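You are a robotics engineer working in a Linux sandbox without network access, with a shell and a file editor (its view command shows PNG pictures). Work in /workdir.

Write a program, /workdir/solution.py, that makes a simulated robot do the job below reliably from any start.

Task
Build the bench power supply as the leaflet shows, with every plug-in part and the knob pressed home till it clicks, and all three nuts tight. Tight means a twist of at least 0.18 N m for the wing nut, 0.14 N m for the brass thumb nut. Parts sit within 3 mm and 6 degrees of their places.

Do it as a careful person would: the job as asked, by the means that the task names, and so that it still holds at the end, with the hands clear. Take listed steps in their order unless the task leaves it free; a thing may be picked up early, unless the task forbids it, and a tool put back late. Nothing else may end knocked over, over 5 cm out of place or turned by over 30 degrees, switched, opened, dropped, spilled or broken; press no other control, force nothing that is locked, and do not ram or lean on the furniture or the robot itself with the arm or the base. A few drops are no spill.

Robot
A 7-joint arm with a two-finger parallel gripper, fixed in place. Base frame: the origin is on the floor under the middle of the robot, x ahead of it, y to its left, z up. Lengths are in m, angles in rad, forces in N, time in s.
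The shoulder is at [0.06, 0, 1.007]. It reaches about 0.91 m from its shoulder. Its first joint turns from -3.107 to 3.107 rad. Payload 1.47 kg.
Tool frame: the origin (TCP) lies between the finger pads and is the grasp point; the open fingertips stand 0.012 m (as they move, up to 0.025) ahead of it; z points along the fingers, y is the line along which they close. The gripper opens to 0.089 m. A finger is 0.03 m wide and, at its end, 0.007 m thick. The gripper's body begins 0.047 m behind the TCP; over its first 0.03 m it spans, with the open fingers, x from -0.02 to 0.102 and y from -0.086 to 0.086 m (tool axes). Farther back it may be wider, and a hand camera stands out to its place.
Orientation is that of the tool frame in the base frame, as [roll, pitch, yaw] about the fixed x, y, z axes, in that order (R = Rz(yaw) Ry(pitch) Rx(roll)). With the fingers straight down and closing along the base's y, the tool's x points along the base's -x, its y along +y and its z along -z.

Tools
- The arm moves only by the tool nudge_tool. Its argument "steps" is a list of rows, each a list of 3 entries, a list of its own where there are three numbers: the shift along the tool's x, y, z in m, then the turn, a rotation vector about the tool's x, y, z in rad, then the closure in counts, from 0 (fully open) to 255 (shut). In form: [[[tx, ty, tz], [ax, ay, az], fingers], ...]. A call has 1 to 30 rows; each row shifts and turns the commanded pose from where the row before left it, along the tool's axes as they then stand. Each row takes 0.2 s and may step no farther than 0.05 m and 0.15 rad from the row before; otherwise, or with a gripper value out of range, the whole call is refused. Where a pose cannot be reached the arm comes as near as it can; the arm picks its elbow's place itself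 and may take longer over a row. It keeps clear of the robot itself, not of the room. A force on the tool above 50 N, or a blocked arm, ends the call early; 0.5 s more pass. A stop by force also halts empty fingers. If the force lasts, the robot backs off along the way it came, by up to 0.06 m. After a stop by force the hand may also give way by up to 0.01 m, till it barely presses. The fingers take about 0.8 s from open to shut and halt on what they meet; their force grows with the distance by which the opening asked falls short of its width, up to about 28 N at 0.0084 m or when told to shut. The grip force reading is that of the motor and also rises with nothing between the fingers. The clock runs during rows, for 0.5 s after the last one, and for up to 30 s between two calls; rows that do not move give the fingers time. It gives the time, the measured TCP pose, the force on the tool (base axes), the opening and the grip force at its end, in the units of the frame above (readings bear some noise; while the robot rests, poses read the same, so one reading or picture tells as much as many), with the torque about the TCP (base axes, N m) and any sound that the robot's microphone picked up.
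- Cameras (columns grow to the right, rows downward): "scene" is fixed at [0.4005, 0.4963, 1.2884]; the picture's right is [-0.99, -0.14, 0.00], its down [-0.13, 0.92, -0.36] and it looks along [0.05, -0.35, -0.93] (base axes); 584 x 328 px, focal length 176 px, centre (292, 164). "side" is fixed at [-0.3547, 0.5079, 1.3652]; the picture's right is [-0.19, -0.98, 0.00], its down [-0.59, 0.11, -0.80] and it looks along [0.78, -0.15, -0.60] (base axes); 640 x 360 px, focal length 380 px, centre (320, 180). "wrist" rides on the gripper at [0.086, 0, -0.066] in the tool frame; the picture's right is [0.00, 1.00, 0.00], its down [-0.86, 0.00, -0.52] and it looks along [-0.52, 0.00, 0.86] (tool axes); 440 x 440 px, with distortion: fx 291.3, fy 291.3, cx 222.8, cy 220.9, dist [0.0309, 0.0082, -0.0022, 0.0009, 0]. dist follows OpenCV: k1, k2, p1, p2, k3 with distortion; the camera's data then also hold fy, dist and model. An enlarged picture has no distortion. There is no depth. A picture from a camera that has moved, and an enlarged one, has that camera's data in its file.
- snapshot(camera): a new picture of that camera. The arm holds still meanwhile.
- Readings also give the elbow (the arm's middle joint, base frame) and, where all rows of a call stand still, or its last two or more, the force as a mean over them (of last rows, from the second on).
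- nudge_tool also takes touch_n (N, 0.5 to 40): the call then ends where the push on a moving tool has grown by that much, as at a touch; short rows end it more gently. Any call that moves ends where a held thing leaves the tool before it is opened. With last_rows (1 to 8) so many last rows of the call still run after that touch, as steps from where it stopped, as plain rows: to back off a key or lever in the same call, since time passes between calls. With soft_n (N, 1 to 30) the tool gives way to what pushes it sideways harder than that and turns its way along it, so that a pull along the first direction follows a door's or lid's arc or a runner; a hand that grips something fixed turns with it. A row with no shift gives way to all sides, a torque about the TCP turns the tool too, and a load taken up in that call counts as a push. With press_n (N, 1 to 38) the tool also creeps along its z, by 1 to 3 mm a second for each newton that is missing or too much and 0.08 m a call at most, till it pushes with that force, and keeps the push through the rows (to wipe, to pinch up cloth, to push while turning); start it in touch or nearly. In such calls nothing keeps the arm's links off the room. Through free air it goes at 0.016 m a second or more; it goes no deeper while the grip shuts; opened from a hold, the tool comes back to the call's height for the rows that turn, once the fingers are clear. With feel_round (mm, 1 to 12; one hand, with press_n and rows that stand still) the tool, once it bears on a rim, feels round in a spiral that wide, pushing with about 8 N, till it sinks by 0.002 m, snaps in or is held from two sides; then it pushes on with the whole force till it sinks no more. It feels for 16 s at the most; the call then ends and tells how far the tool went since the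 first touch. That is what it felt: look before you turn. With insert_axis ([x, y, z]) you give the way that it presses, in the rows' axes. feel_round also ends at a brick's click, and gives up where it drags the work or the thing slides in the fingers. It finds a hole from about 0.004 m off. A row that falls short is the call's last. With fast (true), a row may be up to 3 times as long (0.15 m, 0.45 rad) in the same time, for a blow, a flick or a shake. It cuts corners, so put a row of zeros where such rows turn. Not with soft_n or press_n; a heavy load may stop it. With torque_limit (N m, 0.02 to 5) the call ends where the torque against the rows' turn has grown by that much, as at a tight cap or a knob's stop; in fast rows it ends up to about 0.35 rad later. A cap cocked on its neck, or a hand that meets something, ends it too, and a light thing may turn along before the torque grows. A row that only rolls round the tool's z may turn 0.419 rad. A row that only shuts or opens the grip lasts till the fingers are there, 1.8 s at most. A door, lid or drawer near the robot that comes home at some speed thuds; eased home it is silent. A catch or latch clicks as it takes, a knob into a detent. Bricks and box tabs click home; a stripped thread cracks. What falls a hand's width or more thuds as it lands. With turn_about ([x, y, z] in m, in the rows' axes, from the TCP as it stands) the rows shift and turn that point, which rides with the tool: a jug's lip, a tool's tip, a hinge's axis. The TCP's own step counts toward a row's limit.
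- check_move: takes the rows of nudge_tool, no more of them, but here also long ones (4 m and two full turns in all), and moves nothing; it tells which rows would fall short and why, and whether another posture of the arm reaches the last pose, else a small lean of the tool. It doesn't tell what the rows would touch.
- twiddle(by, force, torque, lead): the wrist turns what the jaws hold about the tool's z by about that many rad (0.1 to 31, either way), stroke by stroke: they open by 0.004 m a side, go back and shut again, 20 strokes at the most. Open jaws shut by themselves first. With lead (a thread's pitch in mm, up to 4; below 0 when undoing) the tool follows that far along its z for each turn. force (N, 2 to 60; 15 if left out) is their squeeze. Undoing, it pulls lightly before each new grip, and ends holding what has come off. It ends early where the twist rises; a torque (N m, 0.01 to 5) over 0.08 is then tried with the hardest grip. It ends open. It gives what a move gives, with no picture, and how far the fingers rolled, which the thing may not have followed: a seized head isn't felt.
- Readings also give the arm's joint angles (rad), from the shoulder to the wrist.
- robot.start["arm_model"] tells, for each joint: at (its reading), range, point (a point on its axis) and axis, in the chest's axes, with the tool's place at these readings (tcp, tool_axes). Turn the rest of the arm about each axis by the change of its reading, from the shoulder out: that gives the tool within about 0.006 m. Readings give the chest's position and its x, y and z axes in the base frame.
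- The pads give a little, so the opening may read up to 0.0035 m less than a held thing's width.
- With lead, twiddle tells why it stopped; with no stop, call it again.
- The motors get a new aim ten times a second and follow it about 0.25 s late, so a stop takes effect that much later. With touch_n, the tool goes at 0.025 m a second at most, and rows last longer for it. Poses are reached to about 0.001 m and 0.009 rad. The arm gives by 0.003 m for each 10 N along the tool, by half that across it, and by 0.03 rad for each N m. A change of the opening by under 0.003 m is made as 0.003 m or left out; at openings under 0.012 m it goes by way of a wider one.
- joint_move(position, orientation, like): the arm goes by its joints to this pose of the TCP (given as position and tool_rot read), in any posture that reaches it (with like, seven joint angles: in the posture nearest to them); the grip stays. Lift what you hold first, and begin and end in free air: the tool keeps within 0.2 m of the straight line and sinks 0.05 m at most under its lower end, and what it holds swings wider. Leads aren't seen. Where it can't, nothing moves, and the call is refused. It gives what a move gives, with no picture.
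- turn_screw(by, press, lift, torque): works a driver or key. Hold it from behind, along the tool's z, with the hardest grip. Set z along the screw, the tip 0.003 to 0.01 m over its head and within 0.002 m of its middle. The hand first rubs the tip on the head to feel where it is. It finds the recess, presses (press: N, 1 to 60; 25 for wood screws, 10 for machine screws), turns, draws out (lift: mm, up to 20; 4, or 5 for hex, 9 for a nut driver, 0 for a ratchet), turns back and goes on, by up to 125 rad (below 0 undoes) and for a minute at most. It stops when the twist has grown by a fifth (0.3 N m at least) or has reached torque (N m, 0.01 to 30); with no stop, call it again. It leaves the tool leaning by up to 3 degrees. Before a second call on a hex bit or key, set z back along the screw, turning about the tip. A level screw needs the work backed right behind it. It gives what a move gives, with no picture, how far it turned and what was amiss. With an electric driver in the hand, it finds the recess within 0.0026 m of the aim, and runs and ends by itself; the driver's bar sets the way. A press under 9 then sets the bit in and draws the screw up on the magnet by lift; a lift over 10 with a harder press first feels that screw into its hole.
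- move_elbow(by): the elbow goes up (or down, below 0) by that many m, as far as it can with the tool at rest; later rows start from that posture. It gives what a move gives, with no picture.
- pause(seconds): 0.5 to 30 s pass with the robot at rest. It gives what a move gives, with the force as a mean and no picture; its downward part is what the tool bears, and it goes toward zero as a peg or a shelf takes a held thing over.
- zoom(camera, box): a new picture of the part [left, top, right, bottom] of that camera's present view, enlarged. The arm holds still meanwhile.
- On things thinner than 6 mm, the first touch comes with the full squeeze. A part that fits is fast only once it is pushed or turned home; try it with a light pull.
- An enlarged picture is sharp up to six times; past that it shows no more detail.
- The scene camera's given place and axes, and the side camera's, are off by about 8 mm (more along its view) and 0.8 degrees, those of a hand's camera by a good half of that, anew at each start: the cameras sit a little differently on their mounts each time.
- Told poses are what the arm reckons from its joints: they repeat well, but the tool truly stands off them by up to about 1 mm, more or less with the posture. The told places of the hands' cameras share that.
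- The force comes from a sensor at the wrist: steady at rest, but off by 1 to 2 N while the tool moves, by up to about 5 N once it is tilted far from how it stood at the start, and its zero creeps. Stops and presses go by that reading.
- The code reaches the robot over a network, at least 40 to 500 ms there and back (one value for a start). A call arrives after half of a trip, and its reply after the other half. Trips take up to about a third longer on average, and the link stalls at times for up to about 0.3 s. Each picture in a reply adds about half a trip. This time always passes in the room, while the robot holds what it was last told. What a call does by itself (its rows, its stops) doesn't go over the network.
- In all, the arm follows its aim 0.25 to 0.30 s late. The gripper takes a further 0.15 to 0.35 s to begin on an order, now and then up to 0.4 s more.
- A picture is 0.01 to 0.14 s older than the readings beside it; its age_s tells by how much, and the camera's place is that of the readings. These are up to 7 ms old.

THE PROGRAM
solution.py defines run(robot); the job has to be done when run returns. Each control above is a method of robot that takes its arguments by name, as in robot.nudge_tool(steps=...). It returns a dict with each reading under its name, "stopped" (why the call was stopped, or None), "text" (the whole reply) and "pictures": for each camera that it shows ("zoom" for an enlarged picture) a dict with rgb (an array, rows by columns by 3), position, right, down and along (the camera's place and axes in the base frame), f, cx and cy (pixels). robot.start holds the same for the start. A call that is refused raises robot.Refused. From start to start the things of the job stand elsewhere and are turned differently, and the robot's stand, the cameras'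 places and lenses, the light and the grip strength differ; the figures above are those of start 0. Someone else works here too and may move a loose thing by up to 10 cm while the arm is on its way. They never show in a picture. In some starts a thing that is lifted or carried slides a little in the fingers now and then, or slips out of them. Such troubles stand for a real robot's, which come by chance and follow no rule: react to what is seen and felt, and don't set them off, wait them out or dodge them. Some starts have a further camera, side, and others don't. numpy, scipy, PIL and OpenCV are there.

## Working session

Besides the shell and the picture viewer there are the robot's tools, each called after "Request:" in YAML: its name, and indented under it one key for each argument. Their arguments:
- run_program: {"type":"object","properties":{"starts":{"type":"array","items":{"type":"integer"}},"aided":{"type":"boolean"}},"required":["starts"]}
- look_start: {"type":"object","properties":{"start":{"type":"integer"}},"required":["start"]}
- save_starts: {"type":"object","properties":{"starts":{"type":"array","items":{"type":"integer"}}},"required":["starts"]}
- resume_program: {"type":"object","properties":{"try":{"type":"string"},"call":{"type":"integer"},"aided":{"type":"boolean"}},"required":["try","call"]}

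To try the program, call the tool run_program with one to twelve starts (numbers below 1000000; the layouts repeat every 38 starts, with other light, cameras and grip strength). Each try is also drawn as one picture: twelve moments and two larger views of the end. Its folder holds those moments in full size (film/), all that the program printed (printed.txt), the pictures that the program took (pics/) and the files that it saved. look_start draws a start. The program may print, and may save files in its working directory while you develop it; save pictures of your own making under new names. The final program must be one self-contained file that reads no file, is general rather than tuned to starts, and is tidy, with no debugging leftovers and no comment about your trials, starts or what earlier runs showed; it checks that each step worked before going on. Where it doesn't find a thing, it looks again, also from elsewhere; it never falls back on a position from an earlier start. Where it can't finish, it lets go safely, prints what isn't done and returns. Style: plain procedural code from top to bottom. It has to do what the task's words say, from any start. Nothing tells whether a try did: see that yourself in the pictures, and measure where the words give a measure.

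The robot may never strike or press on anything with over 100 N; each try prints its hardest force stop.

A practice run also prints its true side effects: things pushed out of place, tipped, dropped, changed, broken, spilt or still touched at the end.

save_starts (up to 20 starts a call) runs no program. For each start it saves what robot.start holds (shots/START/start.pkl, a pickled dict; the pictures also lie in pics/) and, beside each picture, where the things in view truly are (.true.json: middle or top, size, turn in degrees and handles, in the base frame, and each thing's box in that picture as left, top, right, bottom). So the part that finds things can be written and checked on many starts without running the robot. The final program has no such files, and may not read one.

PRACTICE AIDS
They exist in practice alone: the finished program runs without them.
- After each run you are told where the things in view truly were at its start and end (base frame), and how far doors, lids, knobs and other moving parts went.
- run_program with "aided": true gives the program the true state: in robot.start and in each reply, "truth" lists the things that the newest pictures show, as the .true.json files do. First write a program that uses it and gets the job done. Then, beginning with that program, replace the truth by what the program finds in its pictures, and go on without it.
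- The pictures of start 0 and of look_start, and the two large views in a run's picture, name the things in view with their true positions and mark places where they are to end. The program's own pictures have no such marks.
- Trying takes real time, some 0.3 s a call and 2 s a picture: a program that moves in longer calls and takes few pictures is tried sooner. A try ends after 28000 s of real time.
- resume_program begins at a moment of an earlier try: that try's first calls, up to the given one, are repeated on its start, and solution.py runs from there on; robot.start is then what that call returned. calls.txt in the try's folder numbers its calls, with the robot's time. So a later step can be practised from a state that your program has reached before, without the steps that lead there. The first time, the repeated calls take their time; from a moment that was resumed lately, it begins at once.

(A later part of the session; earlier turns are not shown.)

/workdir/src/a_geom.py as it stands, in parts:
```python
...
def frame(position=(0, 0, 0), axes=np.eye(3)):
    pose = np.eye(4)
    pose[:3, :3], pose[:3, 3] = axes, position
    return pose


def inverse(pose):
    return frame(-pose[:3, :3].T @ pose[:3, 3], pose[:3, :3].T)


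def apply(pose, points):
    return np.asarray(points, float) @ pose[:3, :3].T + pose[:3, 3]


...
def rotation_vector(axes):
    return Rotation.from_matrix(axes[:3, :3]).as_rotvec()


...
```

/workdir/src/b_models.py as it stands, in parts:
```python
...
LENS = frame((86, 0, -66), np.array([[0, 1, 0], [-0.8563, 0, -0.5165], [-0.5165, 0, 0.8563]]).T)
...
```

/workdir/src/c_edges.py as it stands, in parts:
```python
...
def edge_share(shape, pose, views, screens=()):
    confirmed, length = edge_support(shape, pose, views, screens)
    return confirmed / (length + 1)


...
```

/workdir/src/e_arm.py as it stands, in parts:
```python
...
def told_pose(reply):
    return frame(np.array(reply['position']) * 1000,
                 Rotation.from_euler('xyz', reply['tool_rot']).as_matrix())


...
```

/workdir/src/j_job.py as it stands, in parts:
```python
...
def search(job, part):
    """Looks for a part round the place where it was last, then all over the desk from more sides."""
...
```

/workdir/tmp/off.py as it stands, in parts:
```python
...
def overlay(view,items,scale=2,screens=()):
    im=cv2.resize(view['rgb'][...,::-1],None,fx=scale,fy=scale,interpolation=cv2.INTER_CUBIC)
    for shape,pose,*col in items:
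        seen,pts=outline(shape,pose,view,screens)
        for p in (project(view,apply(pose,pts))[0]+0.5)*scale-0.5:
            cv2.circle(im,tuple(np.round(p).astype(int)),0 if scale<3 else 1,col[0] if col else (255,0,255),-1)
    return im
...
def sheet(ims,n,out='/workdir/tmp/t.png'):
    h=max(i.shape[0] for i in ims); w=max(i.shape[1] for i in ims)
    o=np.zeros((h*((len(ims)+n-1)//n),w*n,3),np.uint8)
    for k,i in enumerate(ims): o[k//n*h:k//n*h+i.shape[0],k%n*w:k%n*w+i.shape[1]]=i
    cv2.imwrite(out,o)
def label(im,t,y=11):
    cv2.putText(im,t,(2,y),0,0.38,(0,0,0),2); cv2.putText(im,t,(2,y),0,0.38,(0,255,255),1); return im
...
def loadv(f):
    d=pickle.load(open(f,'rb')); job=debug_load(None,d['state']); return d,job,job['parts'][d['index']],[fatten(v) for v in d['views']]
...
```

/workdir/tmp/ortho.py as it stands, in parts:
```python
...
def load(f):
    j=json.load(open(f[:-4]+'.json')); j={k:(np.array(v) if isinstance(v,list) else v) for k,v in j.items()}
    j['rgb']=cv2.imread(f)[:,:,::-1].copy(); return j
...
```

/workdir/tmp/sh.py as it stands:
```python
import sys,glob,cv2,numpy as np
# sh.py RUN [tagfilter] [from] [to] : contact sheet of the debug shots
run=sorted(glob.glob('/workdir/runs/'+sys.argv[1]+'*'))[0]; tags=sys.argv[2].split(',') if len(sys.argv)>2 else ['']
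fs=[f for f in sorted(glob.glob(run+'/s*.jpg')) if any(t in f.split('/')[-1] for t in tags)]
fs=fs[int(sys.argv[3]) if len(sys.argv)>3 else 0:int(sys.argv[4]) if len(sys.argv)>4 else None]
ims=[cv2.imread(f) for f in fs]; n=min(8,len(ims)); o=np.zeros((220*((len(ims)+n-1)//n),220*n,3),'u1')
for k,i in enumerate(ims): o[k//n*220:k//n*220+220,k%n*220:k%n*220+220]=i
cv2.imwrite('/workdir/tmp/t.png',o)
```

```bash
cd /workdir && awk '$1>=1519 && $1<=1556' runs/023_start1/log.txt | cut -c1-330 | grep -v move; grep -A1 -E '^(1551|1540) ' runs/023_start1/calls_full.txt | cut -c1-900; python tmp/sh.py 023_start1 "" 1519 1582; ls runs/023_start1/ | grep -v -E '^(v|s|c)[0-9]'
```

```text
1519 CHECKPOINT red fuse clock 2563 cpu 159
1525   close spacer c0.66 e0.84  [195.31 115.53  17.54] up [-0. -0.  1.] [ 1.23 12.78 -0.01] [-0.    0.    1.89]
1527   creep 34.129380000000005 [-0.11 -0.08 -0.03] [ 0.03 -0.02 -0.01] [-0.4, 0.0, 0.1] None
1528   creep 3 [ 0.25 -0.43 -0.1 ] [-0.09 -0.02 -0.01] [0.0, -0.3, 0.3] None
1529   creep 0 [0.25 0.13 0.2 ] [ 0.03 -0.02 -0.01] [-1.0, 0.1, 0.2] None
1530   grip 14 13.6 27.7 [-0.4, 0.1, 0.1] short 0.2 False
1531   creep 0 [ 0.03 -0.08 -0.4 ] [ 0.03 -0.02 -0.01] [-0.4, 0.0, 0.1] None
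1535   held spacer c0.00 e0.85  [-74.09 100.82  87.17] up [0.06 0.02 1.  ] [ 0.36 -0.63  0.39] [0.   3.39 0.  ]
1536   local [ 0.11  0.23 -0.09] [0.   0.   0.03] 520 607
1538   creep 51.05 [-0.19  0.65 -0.22] [0.18 0.12 0.08] [-0.2, -0.4, -0.2] None
1539   creep 49 [ 0.02 -0.27 -0.17] [0.18 0.12 0.08] [-0.2, 0.0, -0.1] None
1540   creep -2.5 [-0.19  0.09 50.03] [0.18 0.12 0.08] [-0.5, -0.3, 0.1] stopped in row 2: the for
1540   in 0 47.53 drop 0.0 [-0.19  0.09 47.53]
1541   creep 0 [-0.33 -0.05 -0.12] [0.18 0.12 0.08] [-0.2, -0.1, 0.0] None
1545   held spacer c0.00 e0.83  [-72.31 100.55  89.2 ] up [0.03 0.01 1.  ] [ 2.51 -0.03 -0.96] [ 0.02  1.67 -0.  ]
1546   local [ 0.32 -0.02  0.12] [0.   0.   0.05] 520 631
1548   creep 51.05 [-0.09 -0.03  0.23] [ 0.09 -0.06  0.05] [-0.3, 0.0, 0.1] None
1549   creep 49 [ 0.06 -0.03 -0.32] [ 0.09 -0.06  0.05] [0.1, 0.3, 0.2] None
1550   creep -2.5 [-0.08  0.39 50.78] [ 0.09 -0.06  0.05] [0.0, 0.3, -0.2] stopped in row 2: the for
1551    press 9 {'feel_round': 2.5} [-81.38 100.27  12.64] aim [0. 0. 0.] [-0.8, 0.3, 0.8] [-0.04, -0.02, 0.02] 0.0132 ['the tool went since the first touch: [-0.005, 0.0049, -0.047', 'stopped in row 6: it sank and bears again, or is held from t']
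1552    ease [-81.35 100.41  12.64] aim [-0.   -0.14  0.  ] [-0.6, -0.4, 2.2] [-0.02, -0.01, 0.01] 0.0132 []
1552   in 1 0.97 drop 0.0 [-7.14  0.56  0.97]
1556   seat spacer c-0.66 e0.60  [-74.36 100.11  44.  ] up [ 0. -0.  1.] [-0.02  0.05  0.06] [-0.04 -0.01  1.6 ]
1556   rise 14.96
1540 nudge_tool {'steps': 13, 'touch_n': 4.0} 
    clock: 2595.2 | position: [0.2717, 0.4211, 0.841] | tool_rot: [-3.138, 0.061, -0.78] | ft_force: [-0.5, -0.3, 0.1] | wrist_torque: [0.03, -0.08, 0.02] | finger_gap: 0.0136 | grip_force: 27.8 | joint angles: [0.819, 0.178, 0.271, 2.231, 0.014, 0.717, 1.855] | elbow: [0.119, 0.084, 1.286] | joints allow a turn about the tool's z of: [1.222, -5.585] | chest position: [0.0, 0.0001, 1.0071] | chest axes: [[1.0, 0.0, 0.0], [0.0, 1.0, 0.0], [0.0, 0.0, 1.0]] | stopped in row 2: the force on the tool changed by as much as was asked; the commanded pose now lies on the row's line, as far along as the tool got
--
1551 nudge_tool {'steps': 6, 'press_n': 9, 'insert_axis': [0.08753626007297119, 0.00010098657435324362, 0.9961613287887402], 'feel_round': 2.5} 
    clock: 2614.3 | position: [0.2655, 0.4275, 0.7939] | tool_rot: [3.135, 0.09, -0.784] | ft_force: [-0.8, 0.3, 0.8] | mean force: [-0.65, -0.74, 5.02] | wrist_torque: [-0.04, -0.02, 0.02] | finger_gap: 0.0132 | grip_force: 27.9 | joint angles: [0.827, 0.295, 0.267, 2.243, 0.021, 0.595, 1.85] | elbow: [0.1399, 0.108, 1.2731] | joints allow a turn about the tool's z of: [1.396, -5.585] | the tool went since the first touch: [-0.005, 0.0049, -0.0472] | chest position: [0.0, 0.0001, 1.0071] | chest axes: [[1.0, 0.0, 0.0], [0.0, 1.0, 0.0], [0.0, 0.0, 1.0]] | stopped in row 6: it sank and bears again, or is held from two sides; the commanded pose is now the measured one
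calls.txt
calls_full.txt
film
film.png
log.txt
pics
printed.txt
solution.pyTraceback (most recent call last):
  File "/workdir/tmp/sh.py", line 6, in <module>
    ims=[cv2.imread(f) for f in fs]; n=min(8,len(ims)); o=np.zeros((220*((len(ims)+n-1)//n),220*n,3),'u1')
                                                                         ~~~~~~~~~~~~~~^^~
ZeroDivisionError: integer division or modulo by zero
```

```bash
cd /workdir && cat tmp/sh.py tmp/off.py tmp/t7.py; ls runs/023_start1/film
```

```text
import sys,glob,cv2,numpy as np
# sh.py RUN [tagfilter] [from] [to] : contact sheet of the debug shots
run=sorted(glob.glob('/workdir/runs/'+sys.argv[1]+'*'))[0]; tags=sys.argv[2].split(',') if len(sys.argv)>2 else ['']
fs=[f for f in sorted(glob.glob(run+'/s*.jpg')) if any(t in f.split('/')[-1] for t in tags)]
fs=fs[int(sys.argv[3]) if len(sys.argv)>3 else 0:int(sys.argv[4]) if len(sys.argv)>4 else None]
ims=[cv2.imread(f) for f in fs]; n=min(8,len(ims)); o=np.zeros((220*((len(ims)+n-1)//n),220*n,3),'u1')
for k,i in enumerate(ims): o[k//n*220:k//n*220+220,k%n*220:k%n*220+220]=i
cv2.imwrite('/workdir/tmp/t.png',o)
# offline helpers
import sys,pickle,glob,json,time,os,numpy as np,cv2
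sys.path.insert(0,'/workdir')
import solution as S
from solution import *
np.set_printoptions(suppress=True,precision=2,linewidth=170)
class R: pass
def fatten(v):
    v=dict(v); t=v['rgb'].astype('f4'); v['tone']=cv2.GaussianBlur(t,(0,0),0.7); v['smooth']=cv2.GaussianBlur(t,(0,0),1.6); return v
def mkjob(s):
    r=R(); r.start=pickle.load(open(f'/workdir/shots/{s%38 if s%38<20 else 0}/start.pkl','rb')); return new_job(r)
def overlay(view,items,scale=2,screens=()):
    im=cv2.resize(view['rgb'][...,::-1],None,fx=scale,fy=scale,interpolation=cv2.INTER_CUBIC)
    for shape,pose,*col in items:
        seen,pts=outline(shape,pose,view,screens)
        for p in (project(view,apply(pose,pts))[0]+0.5)*scale-0.5:
            cv2.circle(im,tuple(np.round(p).astype(int)),0 if scale<3 else 1,col[0] if col else (255,0,255),-1)
    return im
def crop(view,shape,pose,size=150,r=None):
    c,d=project(view,apply(pose,shape['middle'])); h=(r or shape['radius']*1.35)*view['f']/d; k=size/2/h
    M=np.array([[k,0,size/2-k*c[0]],[0,k,size/2-k*c[1]]])
    im=cv2.warpAffine(np.ascontiguousarray(view['rgb'][...,::-1]),M,(size,size),flags=cv2.INTER_CUBIC)
    seen,pts=outline(shape,pose,view)
    for p in project(view,apply(pose,pts))[0]*k+M[:,2]:
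        cv2.circle(im,tuple(np.round(p).astype(int)),0,(255,0,255) if shape.get('colour') not in('purple','red') else (0,255,0),-1)
    return im
def sheet(ims,n,out='/workdir/tmp/t.png'):
    h=max(i.shape[0] for i in ims); w=max(i.shape[1] for i in ims)
    o=np.zeros((h*((len(ims)+n-1)//n),w*n,3),np.uint8)
    for k,i in enumerate(ims): o[k//n*h:k//n*h+i.shape[0],k%n*w:k%n*w+i.shape[1]]=i
    cv2.imwrite(out,o)
def label(im,t,y=11):
    cv2.putText(im,t,(2,y),0,0.38,(0,0,0),2); cv2.putText(im,t,(2,y),0,0.38,(0,255,255),1); return im
def picview(job,path,gap=89,dist=300.):
    d=json.load(open(path[:-4]+'.json')); d['rgb']=cv2.imread(path)[...,::-1].copy()
    axes=Rotation.from_matrix(np.array([d['right'],d['down'],d['along']]).T).as_matrix()
    tool=frame(np.array(d['position'])*1000,axes)@inverse(frame((85.7,0.9,-67.3),LENS[:3,:3]))
    job['reply']=dict(position=tool[:3,3]/1000,tool_rot=Rotation.from_matrix(tool[:3,:3]).as_euler('xyz'),finger_gap=gap/1000)
    return make_view(job,d,dist)
def loadv(f):
    d=pickle.load(open(f,'rb')); job=debug_load(None,d['state']); return d,job,job['parts'][d['index']],[fatten(v) for v in d['views']]
def old(v):
    R=np.array(v['R']); R=R if R[2,2]<0 and abs(np.linalg.det(R)-1)<.01 else R
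    return fatten(dict(rgb=v['rgb'],f=v['f'],centre=np.array([v['cx'],v['cy']])-0.5,camera=frame(v['c'],R),screens=[],range=200.))
from off import *
ims=[]
for f in sorted(sum([glob.glob('/workdir/runs/%s*/v*_held.pkl'%r) for r in sys.argv[1:]],[])):
    d,job,part,V=loadv(f); sh=part['shape']; T=d['tool']; b=inverse(T)@d['before']; mid=apply(b,sh['middle'])
    t=time.process_time(); q,e=pose_in_hand(sh,b,T,job['reply']['finger_gap']*1000,V[0]); c=q@inverse(b); c0=inverse(T)@d['found']['pose']@inverse(b)
    print(f[14:17],f[-14:-9],part['name'][:8],'old %.2f'%d['found']['edges'],apply(c0,mid)-mid,'%.1f'%np.degrees(rotation_vector(c0))[1],'new %.2f'%e,apply(c,mid)-mid,np.degrees(rotation_vector(c)),'%.1fs'%(time.process_time()-t))
    ims.append(label(crop(V[0],sh,T@q,200),f[-14:-9]))
sheet(ims,8)
00_369s.png
01_433s.png
02_537s.png
03_630s.png
04_776s.png
05_907s.png
06_1116s.png
07_1317s.png
08_1631s.png
09_1915s.png
10_2396s.png
11_2787s.png
```

```bash
cd /workdir && cat > tmp/q1.py <<'E'
from off import *
ims=[]
for f in ['v1525_close','v1535_held','v1545_held','v1556_seat','v1560_seat','v1564_seat','v1580_close']:
    d,job,part,V=loadv('/workdir/runs/023_start1/%s.pkl'%f)
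    ims.append(label(overlay(V[-1],[(part['shape'],d['found']['pose'])],1),f))
sheet(ims,4)
E
cd tmp && python q1.py && echo ok
```

```text
ok
```

View /workdir/tmp/t.png

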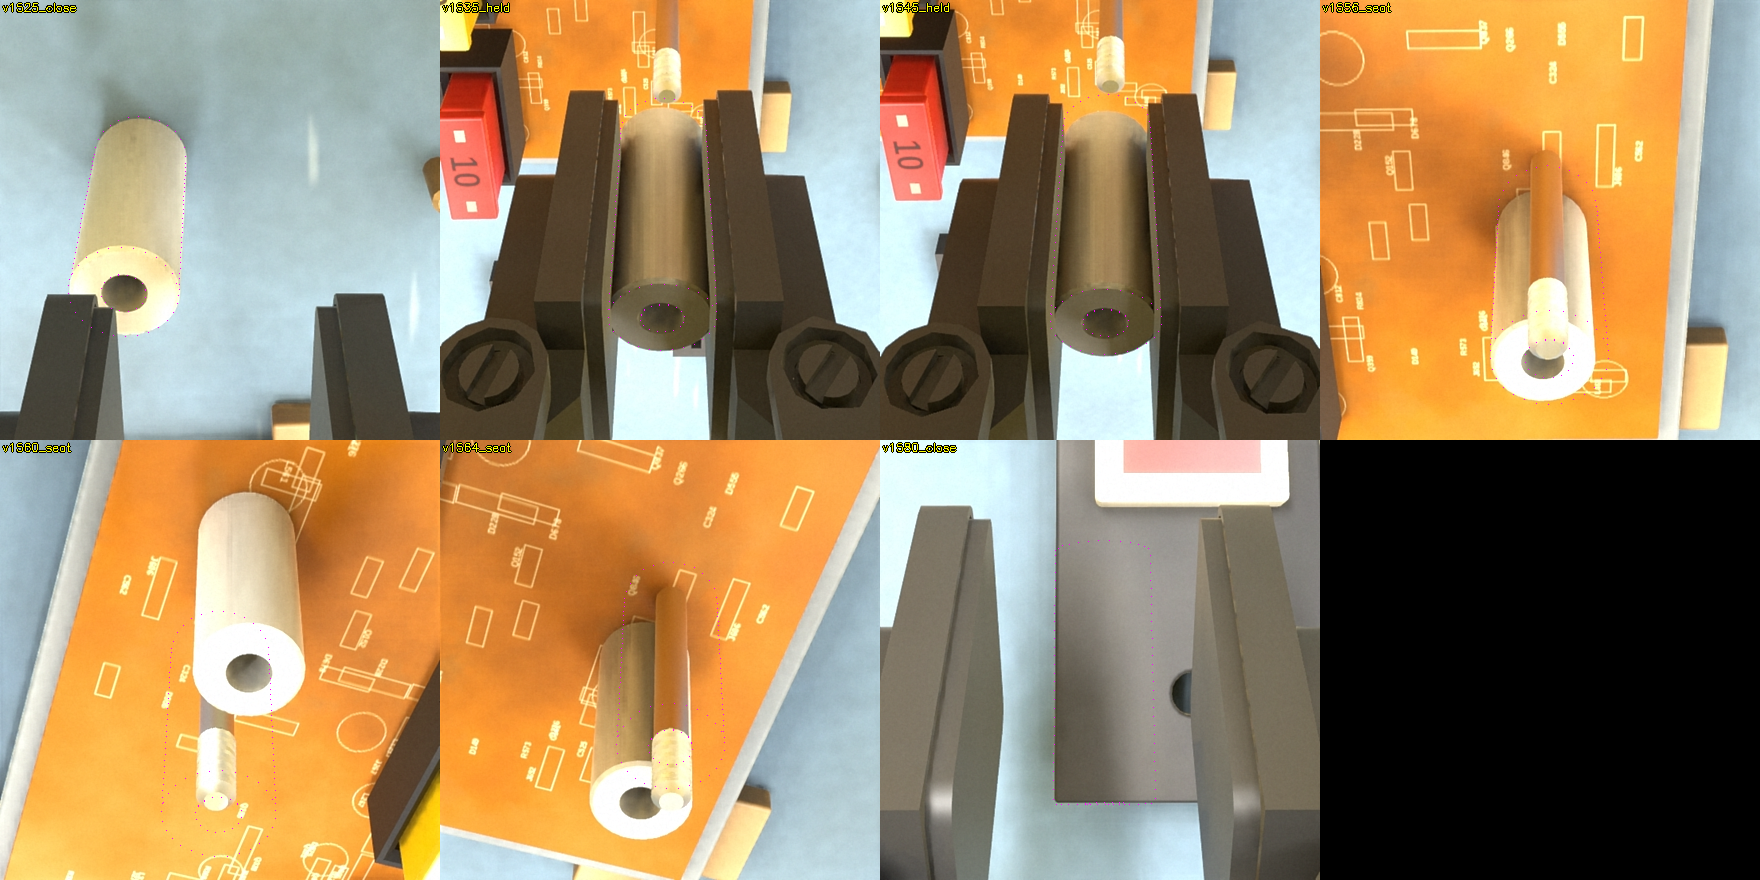

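```bash
cd /workdir/tmp && cat > q2.py <<'E'
from off import *
ims=[]
for f in sorted(glob.glob('/workdir/runs/0*/v*_held.pkl')):
    d,job,part,V=loadv(f); sh=part['shape']; T=d['tool']; b=inverse(T)@d['before']; mid=apply(b,sh['middle'])
    c0=inverse(T)@d['found']['pose']@inverse(b)
    print(f[14:17],f[-14:-9],part['name'][:8],'prior %.2f'%edge_share(sh,d['before'],V),'fit %.2f'%d['found']['edges'],apply(c0,mid)-mid,'%.1f'%np.degrees(rotation_vector(c0))[1])
E
python q2.py
```

```text
011 v0074 rubber p prior 0.73 fit 0.80 [0.11 0.11 0.06] 0.1
011 v0097 transfor prior 0.51 fit 0.92 [-0.06  0.21 -0.76] 0.3
011 v0120 clamp di prior 0.75 fit 0.87 [-0.26  0.24 -0.07] 0.2
015 v0140 wing nut prior 0.64 fit 0.68 [ 0.2  -0.02  0.22] 0.0
015 v0158 wing nut prior 0.60 fit 0.68 [ 0.33 -0.01  0.29] -0.3
015 v0176 wing nut prior 0.75 fit 0.90 [0.16 0.08 0.2 ] -0.4
016 v0143 wing nut prior 0.56 fit 0.64 [-0.4  -0.04 -0.39] 0.2
020 v0264 capacito prior 0.58 fit 0.64 [ 0.18 -0.15  0.16] -0.2
020 v0286 capacito prior 0.56 fit 0.54 [ 1.56 -0.04  0.91] 2.7
020 v0307 capacito prior 0.68 fit 0.49 [  2.41   0.   -12.08] -39.6
020 v0316 capacito prior 0.41 fit 0.48 [-4.84  0.01 -2.36] -9.5
021 v0264 capacito prior 0.61 fit 0.95 [-0.26 -0.59 -0.26] -0.1
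021 v0286 capacito prior 0.56 fit 0.73 [ 0.79 -0.65 -2.04] -4.5
021 v0307 capacito prior 0.61 fit 0.92 [-0.11 -0.7  -0.07] -0.1
021 v0323 capacito prior 0.31 fit 0.77 [-0.28 -0.07 -3.38] -0.5
021 v0342 capacito prior 0.36 fit 0.91 [-0.51 -0.48 -0.43] 0.4
021 v0363 capacito prior 0.60 fit 0.92 [-0.01 -0.76 -0.02] -0.1
021 v0379 capacito prior 0.35 fit 0.78 [-0.26  0.05 -3.27] -0.3
021 v0398 rectifie prior 0.56 fit 0.92 [-0.63 -0.3  -0.54] -0.4
021 v0419 rectifie prior 0.68 fit 0.91 [-0.14  0.33 -0.05] -0.3
021 v0435 rectifie prior 0.41 fit 0.85 [-0.78 -0.44 -3.68] 0.6
021 v0454 terminal prior 0.20 fit 0.82 [1.11 0.1  1.06] 0.7
021 v0478 terminal prior 0.57 fit 0.88 [-0.21 -0.29 -0.2 ] 0.7
021 v0494 terminal prior 0.52 fit 0.75 [-0.14  0.22 -0.12] 0.7
021 v0513 regulato prior 0.37 fit 0.74 [-0.07 -0.13 -0.06] 0.3
021 v0531 regulato prior 0.34 fit 0.73 [-0.3  -0.   -0.31] -0.9
023 v0512 regulato prior 0.44 fit 0.80 [-0.02 -0.95  0.02] 1.5
023 v0523 regulato prior 0.42 fit 0.77 [-0.21  0.58 -0.19] 0.1
023 v0550 orange r prior 0.16 fit 0.86 [-2.64  0.88  0.9 ] 1.9
023 v0595 orange r prior 0.63 fit 0.87 [-1.84 -0.74  1.72] 2.2
023 v0615 orange r prior 0.25 fit 0.94 [ 0.74 -0.8   0.73] 0.0
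023 v0637 orange r prior 0.31 fit 0.88 [1.14 0.36 1.13] 0.3
023 v0647 orange r prior 0.71 fit 0.85 [0.13 0.43 0.22] -0.0
023 v0677 white re prior 0.33 fit 0.89 [-1.99 -0.4   1.59] 3.0
023 v0698 white re prior 0.41 fit 0.85 [-0.71 -1.08  2.79] 3.2
023 v0709 white re prior 0.54 fit 0.86 [ 1.    0.22 -2.36] -0.9
023 v0722 white re prior 0.86 fit 0.88 [ 0.03 -0.08  0.07] 0.3
023 v0734 white re prior 0.80 fit 0.86 [-0.08 -0.27  0.04] -0.1
023 v0767 white re prior 0.57 fit 0.90 [-1.4  -0.8   2.03] 2.3
023 v0778 white re prior 0.72 fit 0.90 [-0.16 -0.04 -0.23] 0.1
023 v0807 purple r prior 0.74 fit 0.95 [ 0.15 -0.89  0.24] -0.9
023 v0829 purple r prior 0.44 fit 0.89 [-1.04  0.36  2.37] 2.2
023 v0840 purple r prior 0.71 fit 0.90 [-0.13  0.01 -0.26] 0.1
023 v0868 yellow f prior 0.14 fit 0.89 [ 0.29 -0.06  3.53] 2.1
023 v0891 yellow f prior 0.66 fit 0.78 [0.09 0.99 0.09] -0.5
023 v0900 yellow f prior 0.78 fit 0.83 [0.06 0.19 0.07] -0.1
023 v0911 yellow f prior 0.68 fit 0.81 [-0.26 -0.1  -0.24] -0.3
023 v0923 yellow f prior 0.71 fit 0.80 [-0.38 -0.01 -0.31] -1.6
023 v0937 yellow f prior 0.57 fit 0.88 [ 0.29 -0.41  0.3 ] 2.5
023 v0960 yellow f prior 0.36 fit 0.80 [-0.69  0.57 -0.65] 1.5
023 v0970 yellow f prior 0.52 fit 0.78 [0.89 0.41 0.84] -0.3
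023 v0982 yellow f prior 0.77 fit 0.82 [-0.17 -0.06 -0.18] -0.4
023 v0994 yellow f prior 0.82 fit 0.90 [-0.17 -0.   -0.16] 0.2
023 v1022 red fuse prior 0.23 fit 0.95 [-0.72 -0.38  5.91] 2.9
023 v1033 red fuse prior 0.87 fit 0.94 [-0.05 -0.04 -0.03] 0.3
023 v1059 red fuse prior 0.76 fit 0.91 [ 0.1  -0.33  0.12] 0.3
023 v1068 red fuse prior 0.81 fit 0.83 [-0.13 -0.18 -0.11] -0.0
023 v1080 red fuse prior 0.67 fit 0.88 [ 0.21 -0.65  0.19] 0.3
023 v1091 red fuse prior 0.75 fit 0.87 [0.04 0.47 0.02] 0.5
023 v1105 red fuse prior 0.74 fit 0.88 [-0.09  0.66 -0.07] 0.2
023 v1128 red fuse prior 0.30 fit 0.81 [ 0.54 -1.05  0.48] 0.2
023 v1137 red fuse prior 0.49 fit 0.84 [-0.66 -0.12 -0.57] 0.1
023 v1148 red fuse prior 0.74 fit 0.86 [-0.17 -0.14 -0.16] 0.1
023 v1159 red fuse prior 0.67 fit 0.86 [ 0.34 -0.1   0.31] 0.5
023 v1171 red fuse prior 0.33 fit 0.85 [-0.47  0.54 -0.39] 0.3
023 v1194 red fuse prior 0.79 fit 0.87 [ 0.03 -0.55  0.04] 0.1
023 v1203 red fuse prior 0.78 fit 0.83 [-0.07 -0.9  -0.05] 0.1
023 v1214 red fuse prior 0.72 fit 0.88 [-0.21  0.06 -0.17] 0.2
023 v1226 red fuse prior 0.73 fit 0.87 [-0.3   0.15 -0.28] 0.1
023 v1240 red fuse prior 0.48 fit 0.86 [0.34 0.3  0.32] -0.2
023 v1250 red fuse prior 0.70 fit 0.85 [ 0.04 -0.43  0.05] 0.4
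023 v1273 red fuse prior 0.32 fit 0.82 [ 1.02 -1.22  0.92] -0.1
023 v1283 red fuse prior 0.42 fit 0.90 [-0.92  0.36 -0.81] 0.2
023 v1295 red fuse prior 0.69 fit 0.87 [ 1.68  0.71 -1.85] 6.2
023 v1308 red fuse prior 0.61 fit 0.82 [-0.28 -0.38 -0.25] -0.1
023 v1323 red fuse prior 0.47 fit 0.85 [-0.92  0.21  2.54] -6.2
023 v1346 red fuse prior 0.23 fit 0.74 [ 0.55 -0.66  0.48] 0.3
023 v1356 red fuse prior 0.56 fit 0.82 [-0.41 -0.68 -0.38] 0.3
023 v1368 red fuse prior 0.82 fit 0.89 [-0.17 -0.14 -0.15] 0.0
023 v1380 red fuse prior 0.74 fit 0.88 [-0.17  0.19 -0.16] -0.3
023 v1394 red fuse prior 0.88 fit 0.93 [-0.16 -0.04 -0.16] -0.4
023 v1417 red fuse prior 0.26 fit 0.86 [ 0.67 -1.36  0.6 ] 0.3
023 v1427 red fuse prior 0.39 fit 0.84 [-0.75  0.31 -0.65] 0.1
023 v1439 red fuse prior 0.88 fit 0.88 [-0.01  0.07 -0.01] 0.4
023 v1451 red fuse prior 0.66 fit 0.81 [ 0.18 -0.28  0.16] -0.4
023 v1463 red fuse prior 0.24 fit 0.92 [-0.72  0.82 -0.63] 0.1
023 v1486 red fuse prior 0.34 fit 0.79 [ 0.86 -0.73  0.76] 0.3
023 v1496 red fuse prior 0.44 fit 0.84 [-0.64  0.11 -0.59] 0.0
023 v1508 red fuse prior 0.75 fit 0.86 [-0.17  0.11 -0.18] -0.4
023 v1535 spacer prior 0.66 fit 0.85 [ 0.36 -0.63  0.39] 3.4
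023 v1545 spacer prior 0.58 fit 0.83 [ 2.51 -0.03 -0.96] 1.7
```

```bash
cd /workdir/tmp && cat > q1.py <<'E'
from off import *
ims=[]
for f in ['v1486_held','v1496_held','v1417_held','v1427_held','v1022_held','v0868_held']:
    d,job,part,V=loadv('/workdir/runs/023_start1/%s.pkl'%f)
    im=overlay(V[-1],[(part['shape'],d['before'],(0,255,255)),(part['shape'],d['found']['pose'],(0,255,0))],3)[60:-160,360:-360]
    ims.append(label(cv2.resize(im,None,fx=.55,fy=.55,interpolation=cv2.INTER_AREA),f))
sheet(ims,6)
E
python q1.py && echo ok; grep -E 'grip |move.*fuse' ../runs/023_start1/log.txt | cut -c1-150 | awk '$1>850' | grep -B1 grip | grep -v '^--' | head -40
```

```text
ok
 857  move yellow fuse hold 0.27 42l 45h w 29 drop 0.0 [36. 36.] tcp in part [ 0.   24.03 26.54] to [-200.   90.    8.]
 862   grip 29 29.2 27.9 [-0.2, 0.5, 0.1] short 0.11 False
 881  move yellow fuse mount 0.01 0 0 w 10.2 drop 0.0 [17.2 17.2] tcp in part [ 0.    0.   35.91] to [-61.38 144.07  19.55]
 886   grip 10.2 10.4 28.2 [0.0, 0.8, -0.1] short -0.08 False
 950  move yellow fuse mount 0.01 0 0 w 10.2 drop 0.0 [17.2 17.2] tcp in part [-0.    0.   35.91] to [-61.38 144.07  19.55]
 955   grip 10.2 10.4 27.8 [-0.3, 0.8, 0.1] short -0.28 False
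1011  move red fuse hold 0.26 41l 45h w 29 drop 0.0 [36. 36.] tcp in part [-0.   23.96 22.23] to [-200.   90.    8.]
1016   grip 29 29.2 27.9 [0.2, 0.9, 0.4] short -0.03 False
1049  move red fuse mount 0.01 0 0 w 10.2 drop 0.0 [17.2 17.2] tcp in part [ 0.    0.   35.91] to [-107.38  144.03   19.54]
1054   grip 10.2 10.4 27.9 [0.0, 0.1, 0.7] short 0.02 False
1118  move red fuse mount 0.01 0 0 w 10.2 drop 0.0 [17.2 17.2] tcp in part [-0.    0.   35.91] to [-107.38  144.03   19.54]
1123   grip 10.2 10.4 28.0 [0.2, 0.3, 0.5] short 0.02 False
1184  move red fuse mount 0.01 0 0 w 10.2 drop 0.0 [17.2 17.2] tcp in part [ 0.   -0.   35.91] to [-107.38  144.03   19.54]
1189   grip 10.2 10.4 27.6 [-0.1, 0.1, 0.4] short -0.88 False
1263  move red fuse mount 0.01 0 0 w 10.2 drop 0.0 [17.2 17.2] tcp in part [ 0.    0.   35.91] to [-107.38  144.03   19.54]
1268   grip 10.2 10.4 28.4 [0.0, -0.3, 0.1] short 0.19 False
1336  move red fuse mount 0.01 0 0 w 10.2 drop 0.0 [17.2 17.2] tcp in part [ 0.   -0.   35.91] to [-107.38  144.03   19.54]
1341   grip 10.2 10.4 27.6 [-0.5, -0.5, 0.2] short 0.47 False
1407  move red fuse mount 0.01 0 0 w 10.2 drop 0.0 [17.2 17.2] tcp in part [ 0.   -0.   35.91] to [-107.38  144.03   19.54]
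1412   grip 10.2 10.4 27.6 [-0.4, 0.1, 0.1] short -0.92 False
1476  move red fuse mount 0.01 0 0 w 10.2 drop 0.0 [17.2 17.2] tcp in part [-0.    0.   35.91] to [-107.38  144.03   19.54]
1481   grip 10.2 10.4 27.6 [-0.5, 0.0, 0.1] short 0.22 False
1530   grip 14 13.6 27.7 [-0.4, 0.1, 0.1] short 0.2 False
```

View /workdir/tmp/t.png

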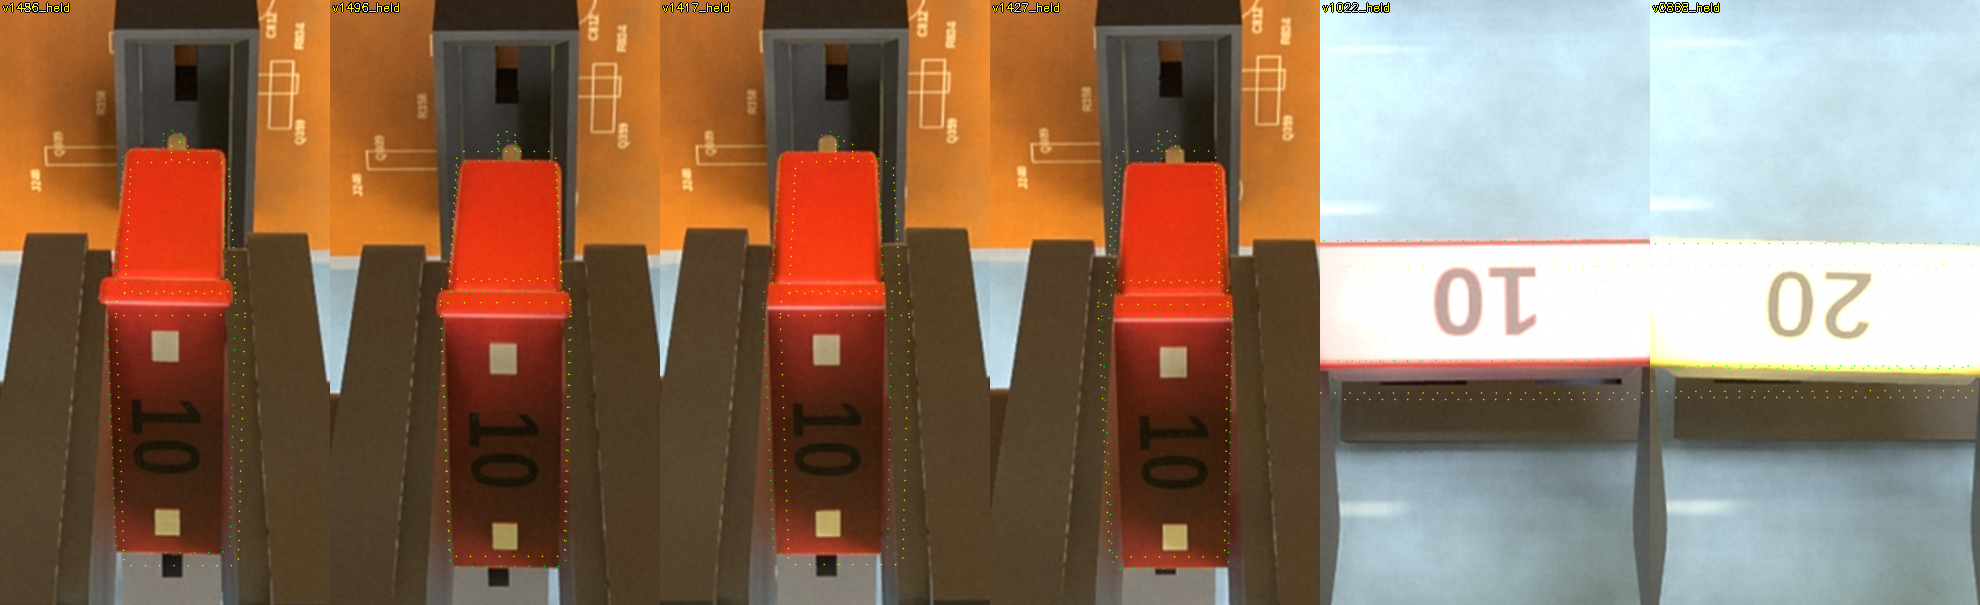

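```bash
cd /workdir/tmp && cat > q2.py <<'E'
from off import *
for f in sorted(glob.glob('/workdir/runs/023*/v*_held.pkl'))[::3]:
    d,job,part,V=loadv(f); sh=part['shape']; T=d['tool']; b=inverse(T)@d['before']; mid=apply(b,sh['middle'])
    c0=inverse(T)@d['found']['pose']@inverse(b)
    print(f[-14:-9],part['name'][:8],apply(c0,mid)-mid,'cam in tool',(inverse(job['bench']@T)@V[0]['told'])[:3,3])
E
python q2.py; grep -A1 -E '^(1484|1485|1486|1487) ' ../runs/023_start1/calls_full.txt | cut -c1-420
```

```text
v0512 regulato [-0.02 -0.95  0.02] cam in tool [ 87.42  -0.72 -67.14]
v0595 orange r [-1.84 -0.74  1.72] cam in tool [ 86.63   0.02 -66.73]
v0647 orange r [0.13 0.43 0.22] cam in tool [ 86.19   0.58 -65.9 ]
v0709 white re [ 1.    0.22 -2.36] cam in tool [ 86.45  -0.46 -66.9 ]
v0767 white re [-1.4  -0.8   2.03] cam in tool [ 86.76  -0.5  -66.3 ]
v0829 purple r [-1.04  0.36  2.37] cam in tool [ 86.43   0.33 -66.65]
v0891 yellow f [0.09 0.99 0.09] cam in tool [ 86.19   1.14 -66.74]
v0923 yellow f [-0.38 -0.01 -0.31] cam in tool [ 86.31   0.76 -66.72]
v0970 yellow f [0.89 0.41 0.84] cam in tool [ 86.46   0.62 -66.69]
v1022 red fuse [-0.72 -0.38  5.91] cam in tool [ 87.55  -0.19 -66.1 ]
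v1068 red fuse [-0.13 -0.18 -0.11] cam in tool [ 86.27  -0.75 -66.87]
v1105 red fuse [-0.09  0.66 -0.07] cam in tool [ 86.32  -0.28 -66.59]
v1148 red fuse [-0.17 -0.14 -0.16] cam in tool [ 86.63  -0.75 -66.78]
v1194 red fuse [ 0.03 -0.55  0.04] cam in tool [ 87.13  -0.3  -67.05]
v1226 red fuse [-0.3   0.15 -0.28] cam in tool [ 86.28  -0.49 -66.84]
v1273 red fuse [ 1.02 -1.22  0.92] cam in tool [ 87.9   -1.34 -66.77]
v1308 red fuse [-0.28 -0.38 -0.25] cam in tool [ 86.29  -0.59 -66.95]
v1356 red fuse [-0.41 -0.68 -0.38] cam in tool [ 86.72  -0.72 -66.93]
v1394 red fuse [-0.16 -0.04 -0.16] cam in tool [ 86.64  -0.85 -66.96]
v1439 red fuse [-0.01  0.07 -0.01] cam in tool [ 86.45  -0.41 -66.98]
v1486 red fuse [ 0.86 -0.73  0.76] cam in tool [ 87.13  -0.74 -66.88]
v1535 spacer [ 0.36 -0.63  0.39] cam in tool [ 86.55  -0.63 -67.1 ]
1484 nudge_tool {'steps': 1} 
    clock: 2485.4 | position: [0.176, 0.5037, 0.8333] | tool_rot: [3.14, 0.0, -0.793] | ft_force: [-0.6, 0.1, -0.3] | wrist_torque: [-0.03, -0.09, 0.02] | finger_gap: 0.0104 | grip_force: 28.4 | joint angles: [1.157, 0.335, 0.197, 2.026, -0.089, 0.791, 2.199] | elbow: [0.109, 0.137, 1.267] | joints allow a turn about the tool's z of: [0.873, -5.76] | chest position: [0.0, 0.0001, 1.0071] | chest axes: [[1.0, 0.0, 0.0
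1485 nudge_tool {'steps': 3} 
    clock: 2486.7 | position: [0.2796, 0.4773, 0.8336] | tool_rot: [3.138, 0.002, -0.782] | ft_force: [-0.4, 0.4, 0.2] | wrist_torque: [-0.1, -0.06, 0.02] | finger_gap: 0.0104 | grip_force: 27.6 | joint angles: [1.004, 0.356, 0.143, 1.99, -0.066, 0.803, 1.965] | elbow: [0.135, 0.1309, 1.2639] | joints allow a turn about the tool's z of: [1.222, -5.585] | chest position: [0.0, 0.0001, 1.0071] | chest axes: [[1.0, 0.0,
1486 zoom {'camera': 'wrist', 'box': [147, 196, 296, 345]} 
    2.96 times; it has an f, cx and cy of its own
1487 zoom {'camera': 'wrist', 'box': [0, 0, 440, 440]} 
    1.02 times; it has an f, cx and cy of its own
```

```bash
cd /workdir/runs/023_start1 && ls pics | wc -l; ls pics | tail -8; sed -n '1484,1490p' calls.txt | cut -c1-160; cat > /workdir/tmp/q3.py <<'E'
import re,json,glob,numpy as np
from scipy.spatial.transform import Rotation
np.set_printoptions(suppress=True,precision=2,linewidth=170)
fs=sorted(glob.glob('pics/*.json'))
print(len(fs)); 
for f in fs[-12:]:
    d=json.load(open(f)); print(f,d['position'],d.get('age_s'))
E
python /workdir/tmp/q3.py
```

```text
420
980_zoom.json
980_zoom.png
981_zoom.json
981_zoom.png
992_zoom.json
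992_zoom.png
993_zoom.json
993_zoom.png
1484 2485.4 s nudge_tool
1485 2486.7 s nudge_tool
1486 2486.9 s zoom
1487 2488.3 s zoom
1488 2489.6 s nudge_tool
1489 2491.2 s nudge_tool
1490 2492.9 s nudge_tool
210
pics/936_zoom.json [0.1707, 0.4979, 0.9128] 0.112
pics/937_zoom.json [0.1707, 0.4978, 0.9128] 0.098
pics/947_zoom.json [0.116, 0.5649, 0.9566] 0.109
pics/949_zoom.json [0.1159, 0.565, 0.9083] 0.122
pics/959_zoom.json [0.2524, 0.5044, 0.8992] 0.098
pics/960_zoom.json [0.2521, 0.5046, 0.8995] 0.106
pics/969_zoom.json [0.2517, 0.5042, 0.9003] 0.113
pics/970_zoom.json [0.2517, 0.5042, 0.9001] 0.12
pics/980_zoom.json [0.251, 0.5073, 0.9008] 0.096
pics/981_zoom.json [0.251, 0.5074, 0.901] 0.099
pics/992_zoom.json [0.2523, 0.503, 0.8996] 0.125
pics/993_zoom.json [0.2523, 0.5029, 0.8994] 0.122
```

```bash
cd /workdir/runs/023_start1 && cat > /workdir/tmp/q3.py <<'E'
import re,json,glob,os,numpy as np
from scipy.spatial.transform import Rotation
np.set_printoptions(suppress=True,precision=2,linewidth=170)
L=open('calls_full.txt').read().split('\n'); C={}
for a,b in zip(L[::2],L[1::2]): C[int(a.split()[0])]=(a,b)
def pose(b):
    p=eval(re.search(r'position: (\[.*?\])',b).group(1)); r=eval(re.search(r'tool_rot: (\[.*?\])',b).group(1))
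    return np.array(p)*1000,Rotation.from_euler('xyz',r).as_matrix()
print(sorted(int(os.path.basename(f).split('_')[0]) for f in glob.glob('pics/*.json'))[:12],[n for n in C if 'zoom' in C[n][0]][:12])
off=None
for n in sorted(C):
    if 'zoom' in C[n][0] and 'position' in C.get(n-1,('',''))[1] and 860<n<1100:
        p,R=pose(C[n-1][1]); out=[]
        for k in (n,n+1):
            f='pics/%d_zoom.json'%(k-1)
            if 'zoom' in C[k][0] and os.path.exists(f): out.append(R.T@(np.array(json.load(open(f))['position'])*1000-p))
        print(n,C[n-1][0][:45],*out)
E
python /workdir/tmp/q3.py
```

```text
[556, 558, 568, 569, 580, 581, 595, 598, 608, 616, 618, 631] [500, 502, 512, 513, 523, 524, 538, 540, 550, 558, 560, 572]
868 867 nudge_tool {'steps': 1} 
879 878 nudge_tool {'steps': 1} 
881 880 nudge_tool {'steps': 2} 
891 890 nudge_tool {'steps': 5} 
900 899 nudge_tool {'steps': 1} 
911 910 nudge_tool {'steps': 1} 
923 922 nudge_tool {'steps': 2}  [181.33  97.79 -42.53]
937 936 nudge_tool {'steps': 1}  [  4.57  -6.94 -99.44] [  4.5   -7.01 -99.44]
948 947 nudge_tool {'steps': 4}  [ 86.7    1.08 -66.87]
950 949 nudge_tool {'steps': 2}  [ 85.5   -0.03 -66.06]
960 959 nudge_tool {'steps': 5}  [ 84.78   0.26 -67.13] [ 85.13   0.2  -67.43]
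970 969 nudge_tool {'steps': 2}  [ 82.61   0.66 -70.8 ] [ 82.61   0.66 -70.6 ]
982 981 nudge_tool {'steps': 2}  [ 86.82   2.81 -70.71]
994 993 nudge_tool {'steps': 3}  [ 82.7    0.27 -67.8 ]
1009 1008 nudge_tool {'steps': 2}  [ 56.5   28.03 -66.69]
1011 1010 nudge_tool {'steps': 2} 
1022 1021 nudge_tool {'steps': 1} 
1033 1032 nudge_tool {'steps': 7} 
1047 1046 nudge_tool {'steps': 1} 
1049 1048 nudge_tool {'steps': 2} 
1059 1058 nudge_tool {'steps': 3} 
1068 1067 nudge_tool {'steps': 1} 
1080 1079 nudge_tool {'steps': 1}  [-208.45   43.73  -29.33]
1091 1090 nudge_tool {'steps': 1} 
```

```bash
cd /workdir/runs/023_start1 && cat >> /workdir/tmp/q3.py <<'E'
print('=====')
Z=[n for n in sorted(C) if 'zoom' in C[n][0]]; F=sorted(glob.glob('pics/*.json'),key=lambda f:int(os.path.basename(f).split('_')[0])); print(len(Z),len(F))
M=dict(zip(Z[::-1],F[::-1]))
for n in Z:
    if 'position' in C.get(n-1,('',''))[1] and 860<n<1130:
        p,R=pose(C[n-1][1]); out=[R.T@(np.array(json.load(open(M[k]))['position'])*1000-p) for k in (n,n+1) if k in M]
        print(n,C[n-1][0][4:35],*out)
E
python /workdir/tmp/q3.py | sed -n '/=====/,$p'
```

```text
=====
210 210
868 nudge_tool {'steps': 1}  [ 87.51   0.09 -66.34] [ 87.45   0.16 -66.39]
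879 nudge_tool {'steps': 1}  [ 86.29   0.62 -66.93]
881 nudge_tool {'steps': 2}  [ 86.15   0.33 -66.23]
891 nudge_tool {'steps': 5}  [ 86.19   1.14 -66.74] [ 86.54   1.07 -67.04]
900 nudge_tool {'steps': 1}  [ 86.37   0.7  -66.67] [ 86.37   0.7  -66.47]
911 nudge_tool {'steps': 1}  [ 86.44   0.66 -67.16] [ 86.52   0.74 -67.36]
923 nudge_tool {'steps': 2}  [ 86.31   0.76 -66.72] [ 86.23   0.69 -66.52]
937 nudge_tool {'steps': 1}  [ 86.45   0.37 -66.46] [ 86.37   0.3  -66.36]
948 nudge_tool {'steps': 4}  [ 86.49   1.01 -66.97]
950 nudge_tool {'steps': 2}  [ 85.79   0.26 -66.06]
960 nudge_tool {'steps': 5}  [ 84.98   0.9  -66.93] [ 85.12   0.9  -67.13]
970 nudge_tool {'steps': 2}  [ 86.46   0.62 -66.69] [ 86.46   0.62 -66.79]
982 nudge_tool {'steps': 2}  [ 86.52   0.56 -66.99] [ 86.52   0.56 -66.99]
994 nudge_tool {'steps': 3}  [ 86.1    0.44 -66.74] [ 86.1    0.58 -66.84]
1009  nudge_tool {'steps': 2}  [ 86.64   0.36 -66.92]
1011  nudge_tool {'steps': 2}  [ 86.29   0.48 -67.62]
1022  nudge_tool {'steps': 1}  [ 87.55  -0.19 -66.1 ] [ 87.45  -0.19 -66.2 ]
1033  nudge_tool {'steps': 7}  [ 87.49  -0.23 -66.53] [ 87.6   -0.16 -66.56]
1047  nudge_tool {'steps': 1}  [ 86.48  -0.8  -66.97]
1049  nudge_tool {'steps': 2}  [ 86.7   -0.59 -66.87]
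1059  nudge_tool {'steps': 3}  [ 86.41  -0.46 -66.87] [ 86.48  -0.54 -66.77]
1068  nudge_tool {'steps': 1}  [ 86.27  -0.75 -66.87] [ 86.2   -0.82 -66.77]
1080  nudge_tool {'steps': 1}  [ 86.42  -0.46 -66.68] [ 86.63  -0.39 -66.58]
1091  nudge_tool {'steps': 1}  [ 86.58  -0.59 -66.98] [ 86.51  -0.52 -66.78]
1105  nudge_tool {'steps': 1}  [ 86.32  -0.28 -66.59] [ 86.46  -0.28 -66.59]
1116  nudge_tool {'steps': 2}  [ 86.55  -0.78 -66.5 ]
1118  nudge_tool {'steps': 2}  [ 86.69  -0.28 -66.41]
1128  nudge_tool {'steps': 3}  [ 87.47  -0.99 -66.8 ] [ 87.33  -0.99 -66.7 ]
```

```bash
cd /workdir/tmp && cat > q4.py <<'E'
from off import *
for s in range(0,20,2):
    st=pickle.load(open(f'/workdir/shots/{s}/start.pkl','rb')); T=told_pose(st); p=st['pictures']['wrist']
    C=frame(np.array(p['position'])*1000,np.array([p['right'],p['down'],p['along']]).T); D=inverse(T)@C
    print(s,st['position'],st['tool_rot'],D[:3,3],np.round(1000*rotation_vector(D[:3,:3]@LENS[:3,:3].T),1))
print({k:v for k,v in p.items() if k!='rgb'})
E
python q4.py; cd ../runs/023_start1; for n in 878 890 899 1046 1058 1067; do grep -A1 "^$n " calls_full.txt | tail -1 | cut -c18-260; done
```

```text
0 [0.4469, -0.1213, 1.0367] [3.141, 0.0, -3.14] [ 85.7    0.88 -67.3 ] [ 0.3 -0.1  0.4]
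2 [0.398, 0.0399, 1.0636] [-3.14, 0.0, -3.142] [ 85.8    0.46 -67.1 ] [-0.  -1.7 -0.6]
4 [0.3571, -0.3443, 1.0116] [3.14, -0.002, 3.142] [ 86.23  -0.66 -66.83] [ 0.  -0.8  0.1]
6 [0.462, -0.0267, 0.9928] [3.142, 0.0, 3.14] [ 86.     0.34 -67.1 ] [ 0.1 -0.9 -0.5]
8 [0.4499, 0.2848, 1.017] [-3.142, 0.0, -3.142] [ 86.9    0.69 -67.1 ] [ 0.4 -0.4  0.7]
10 [0.2615, 0.3456, 1.0537] [-3.141, 0.0, -3.142] [ 86.1    0.63 -67.1 ] [-1.9 -0.9  0.3]
12 [0.4543, 0.2817, 1.0127] [3.14, 0.002, -3.14] [ 85.67  -0.46 -67.07] [-0.5 -1.1  0.4]
14 [0.1107, 0.4335, 1.0214] [-3.141, 0.0, -3.141] [ 87.4   -0.39 -67.4 ] [-1.3 -0.1  3.2]
16 [0.3886, -0.2505, 1.0502] [-3.142, -0.002, -3.139] [ 87.24  -0.35 -67.13] [ 0.  -0.   0.8]
18 [0.3694, 0.1448, 1.0937] [3.142, 0.001, 3.141] [ 87.23   0.42 -67.29] [0.5 0.1 0.4]
{'position': array([0.28, 0.15, 1.16]), 'right': array([ 0.,  1., -0.]), 'down': array([ 0.86, -0.  ,  0.52]), 'along': array([ 0.52, -0.  , -0.86]), 'f': 291.3, 'cx': 222.8, 'cy': 220.9, 'fy': 291.3, 'dist': array([ 0.03,  0.01, -0.  ,  0.  ,  0.  ]), 'model': 'radial', 'age_s': 0.036}
 | position: [0.1773, 0.5037, 0.8901] | tool_rot: [3.131, 0.005, 2.356] | ft_force: [-0.3, 0.2, -0.4] | wrist_torque: [-0.04, -0.05, 0.02] | finger_gap: 0.0172 | grip_force: 0.1 | joint angles: [1.365, 0.234, -0.021, 1.979, -0.007, 0.923, -1.0
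 | position: [0.3124, 0.4428, 0.8322] | tool_rot: [-3.142, -0.003, 2.356] | ft_force: [-0.4, 0.4, -0.2] | wrist_torque: [-0.06, -0.07, 0.01] | finger_gap: 0.0104 | grip_force: 27.8 | joint angles: [1.093, 0.309, -0.044, 2.059, 0.024, 0.771, -1
 | position: [0.3116, 0.4431, 0.8326] | tool_rot: [3.141, -0.012, 2.354] | ft_force: [0.2, -0.1, -0.1] | wrist_torque: [0.0, 0.02, 0.02] | finger_gap: 0.0104 | grip_force: 27.9 | joint angles: [1.08, 0.307, -0.031, 2.063, 0.03, 0.77, -1.325] |
 | position: [0.1765, 0.504, 0.8897] | tool_rot: [-3.118, -0.005, -0.801] | ft_force: [0.3, 0.7, 0.3] | wrist_torque: [-0.12, 0.05, 0.01] | finger_gap: 0.0172 | grip_force: 0.0 | joint angles: [1.354, 0.229, -0.005, 1.991, -0.019, 0.904, 2.162
 | position: [0.2802, 0.4767, 0.8337] | tool_rot: [3.14, 0.002, -0.792] | ft_force: [0.2, 0.0, 0.4] | wrist_torque: [-0.02, 0.03, 0.01] | finger_gap: 0.0104 | grip_force: 27.9 | joint angles: [1.173, 0.351, -0.038, 1.991, 0.021, 0.799, 1.915] 
 | position: [0.279, 0.4772, 0.8329] | tool_rot: [3.14, 0.002, -0.792] | ft_force: [0.0, 0.2, -0.2] | wrist_torque: [-0.04, 0.0, 0.0] | finger_gap: 0.0104 | grip_force: 27.9 | joint angles: [1.171, 0.353, -0.033, 1.991, 0.019, 0.798, 1.918] | 
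```

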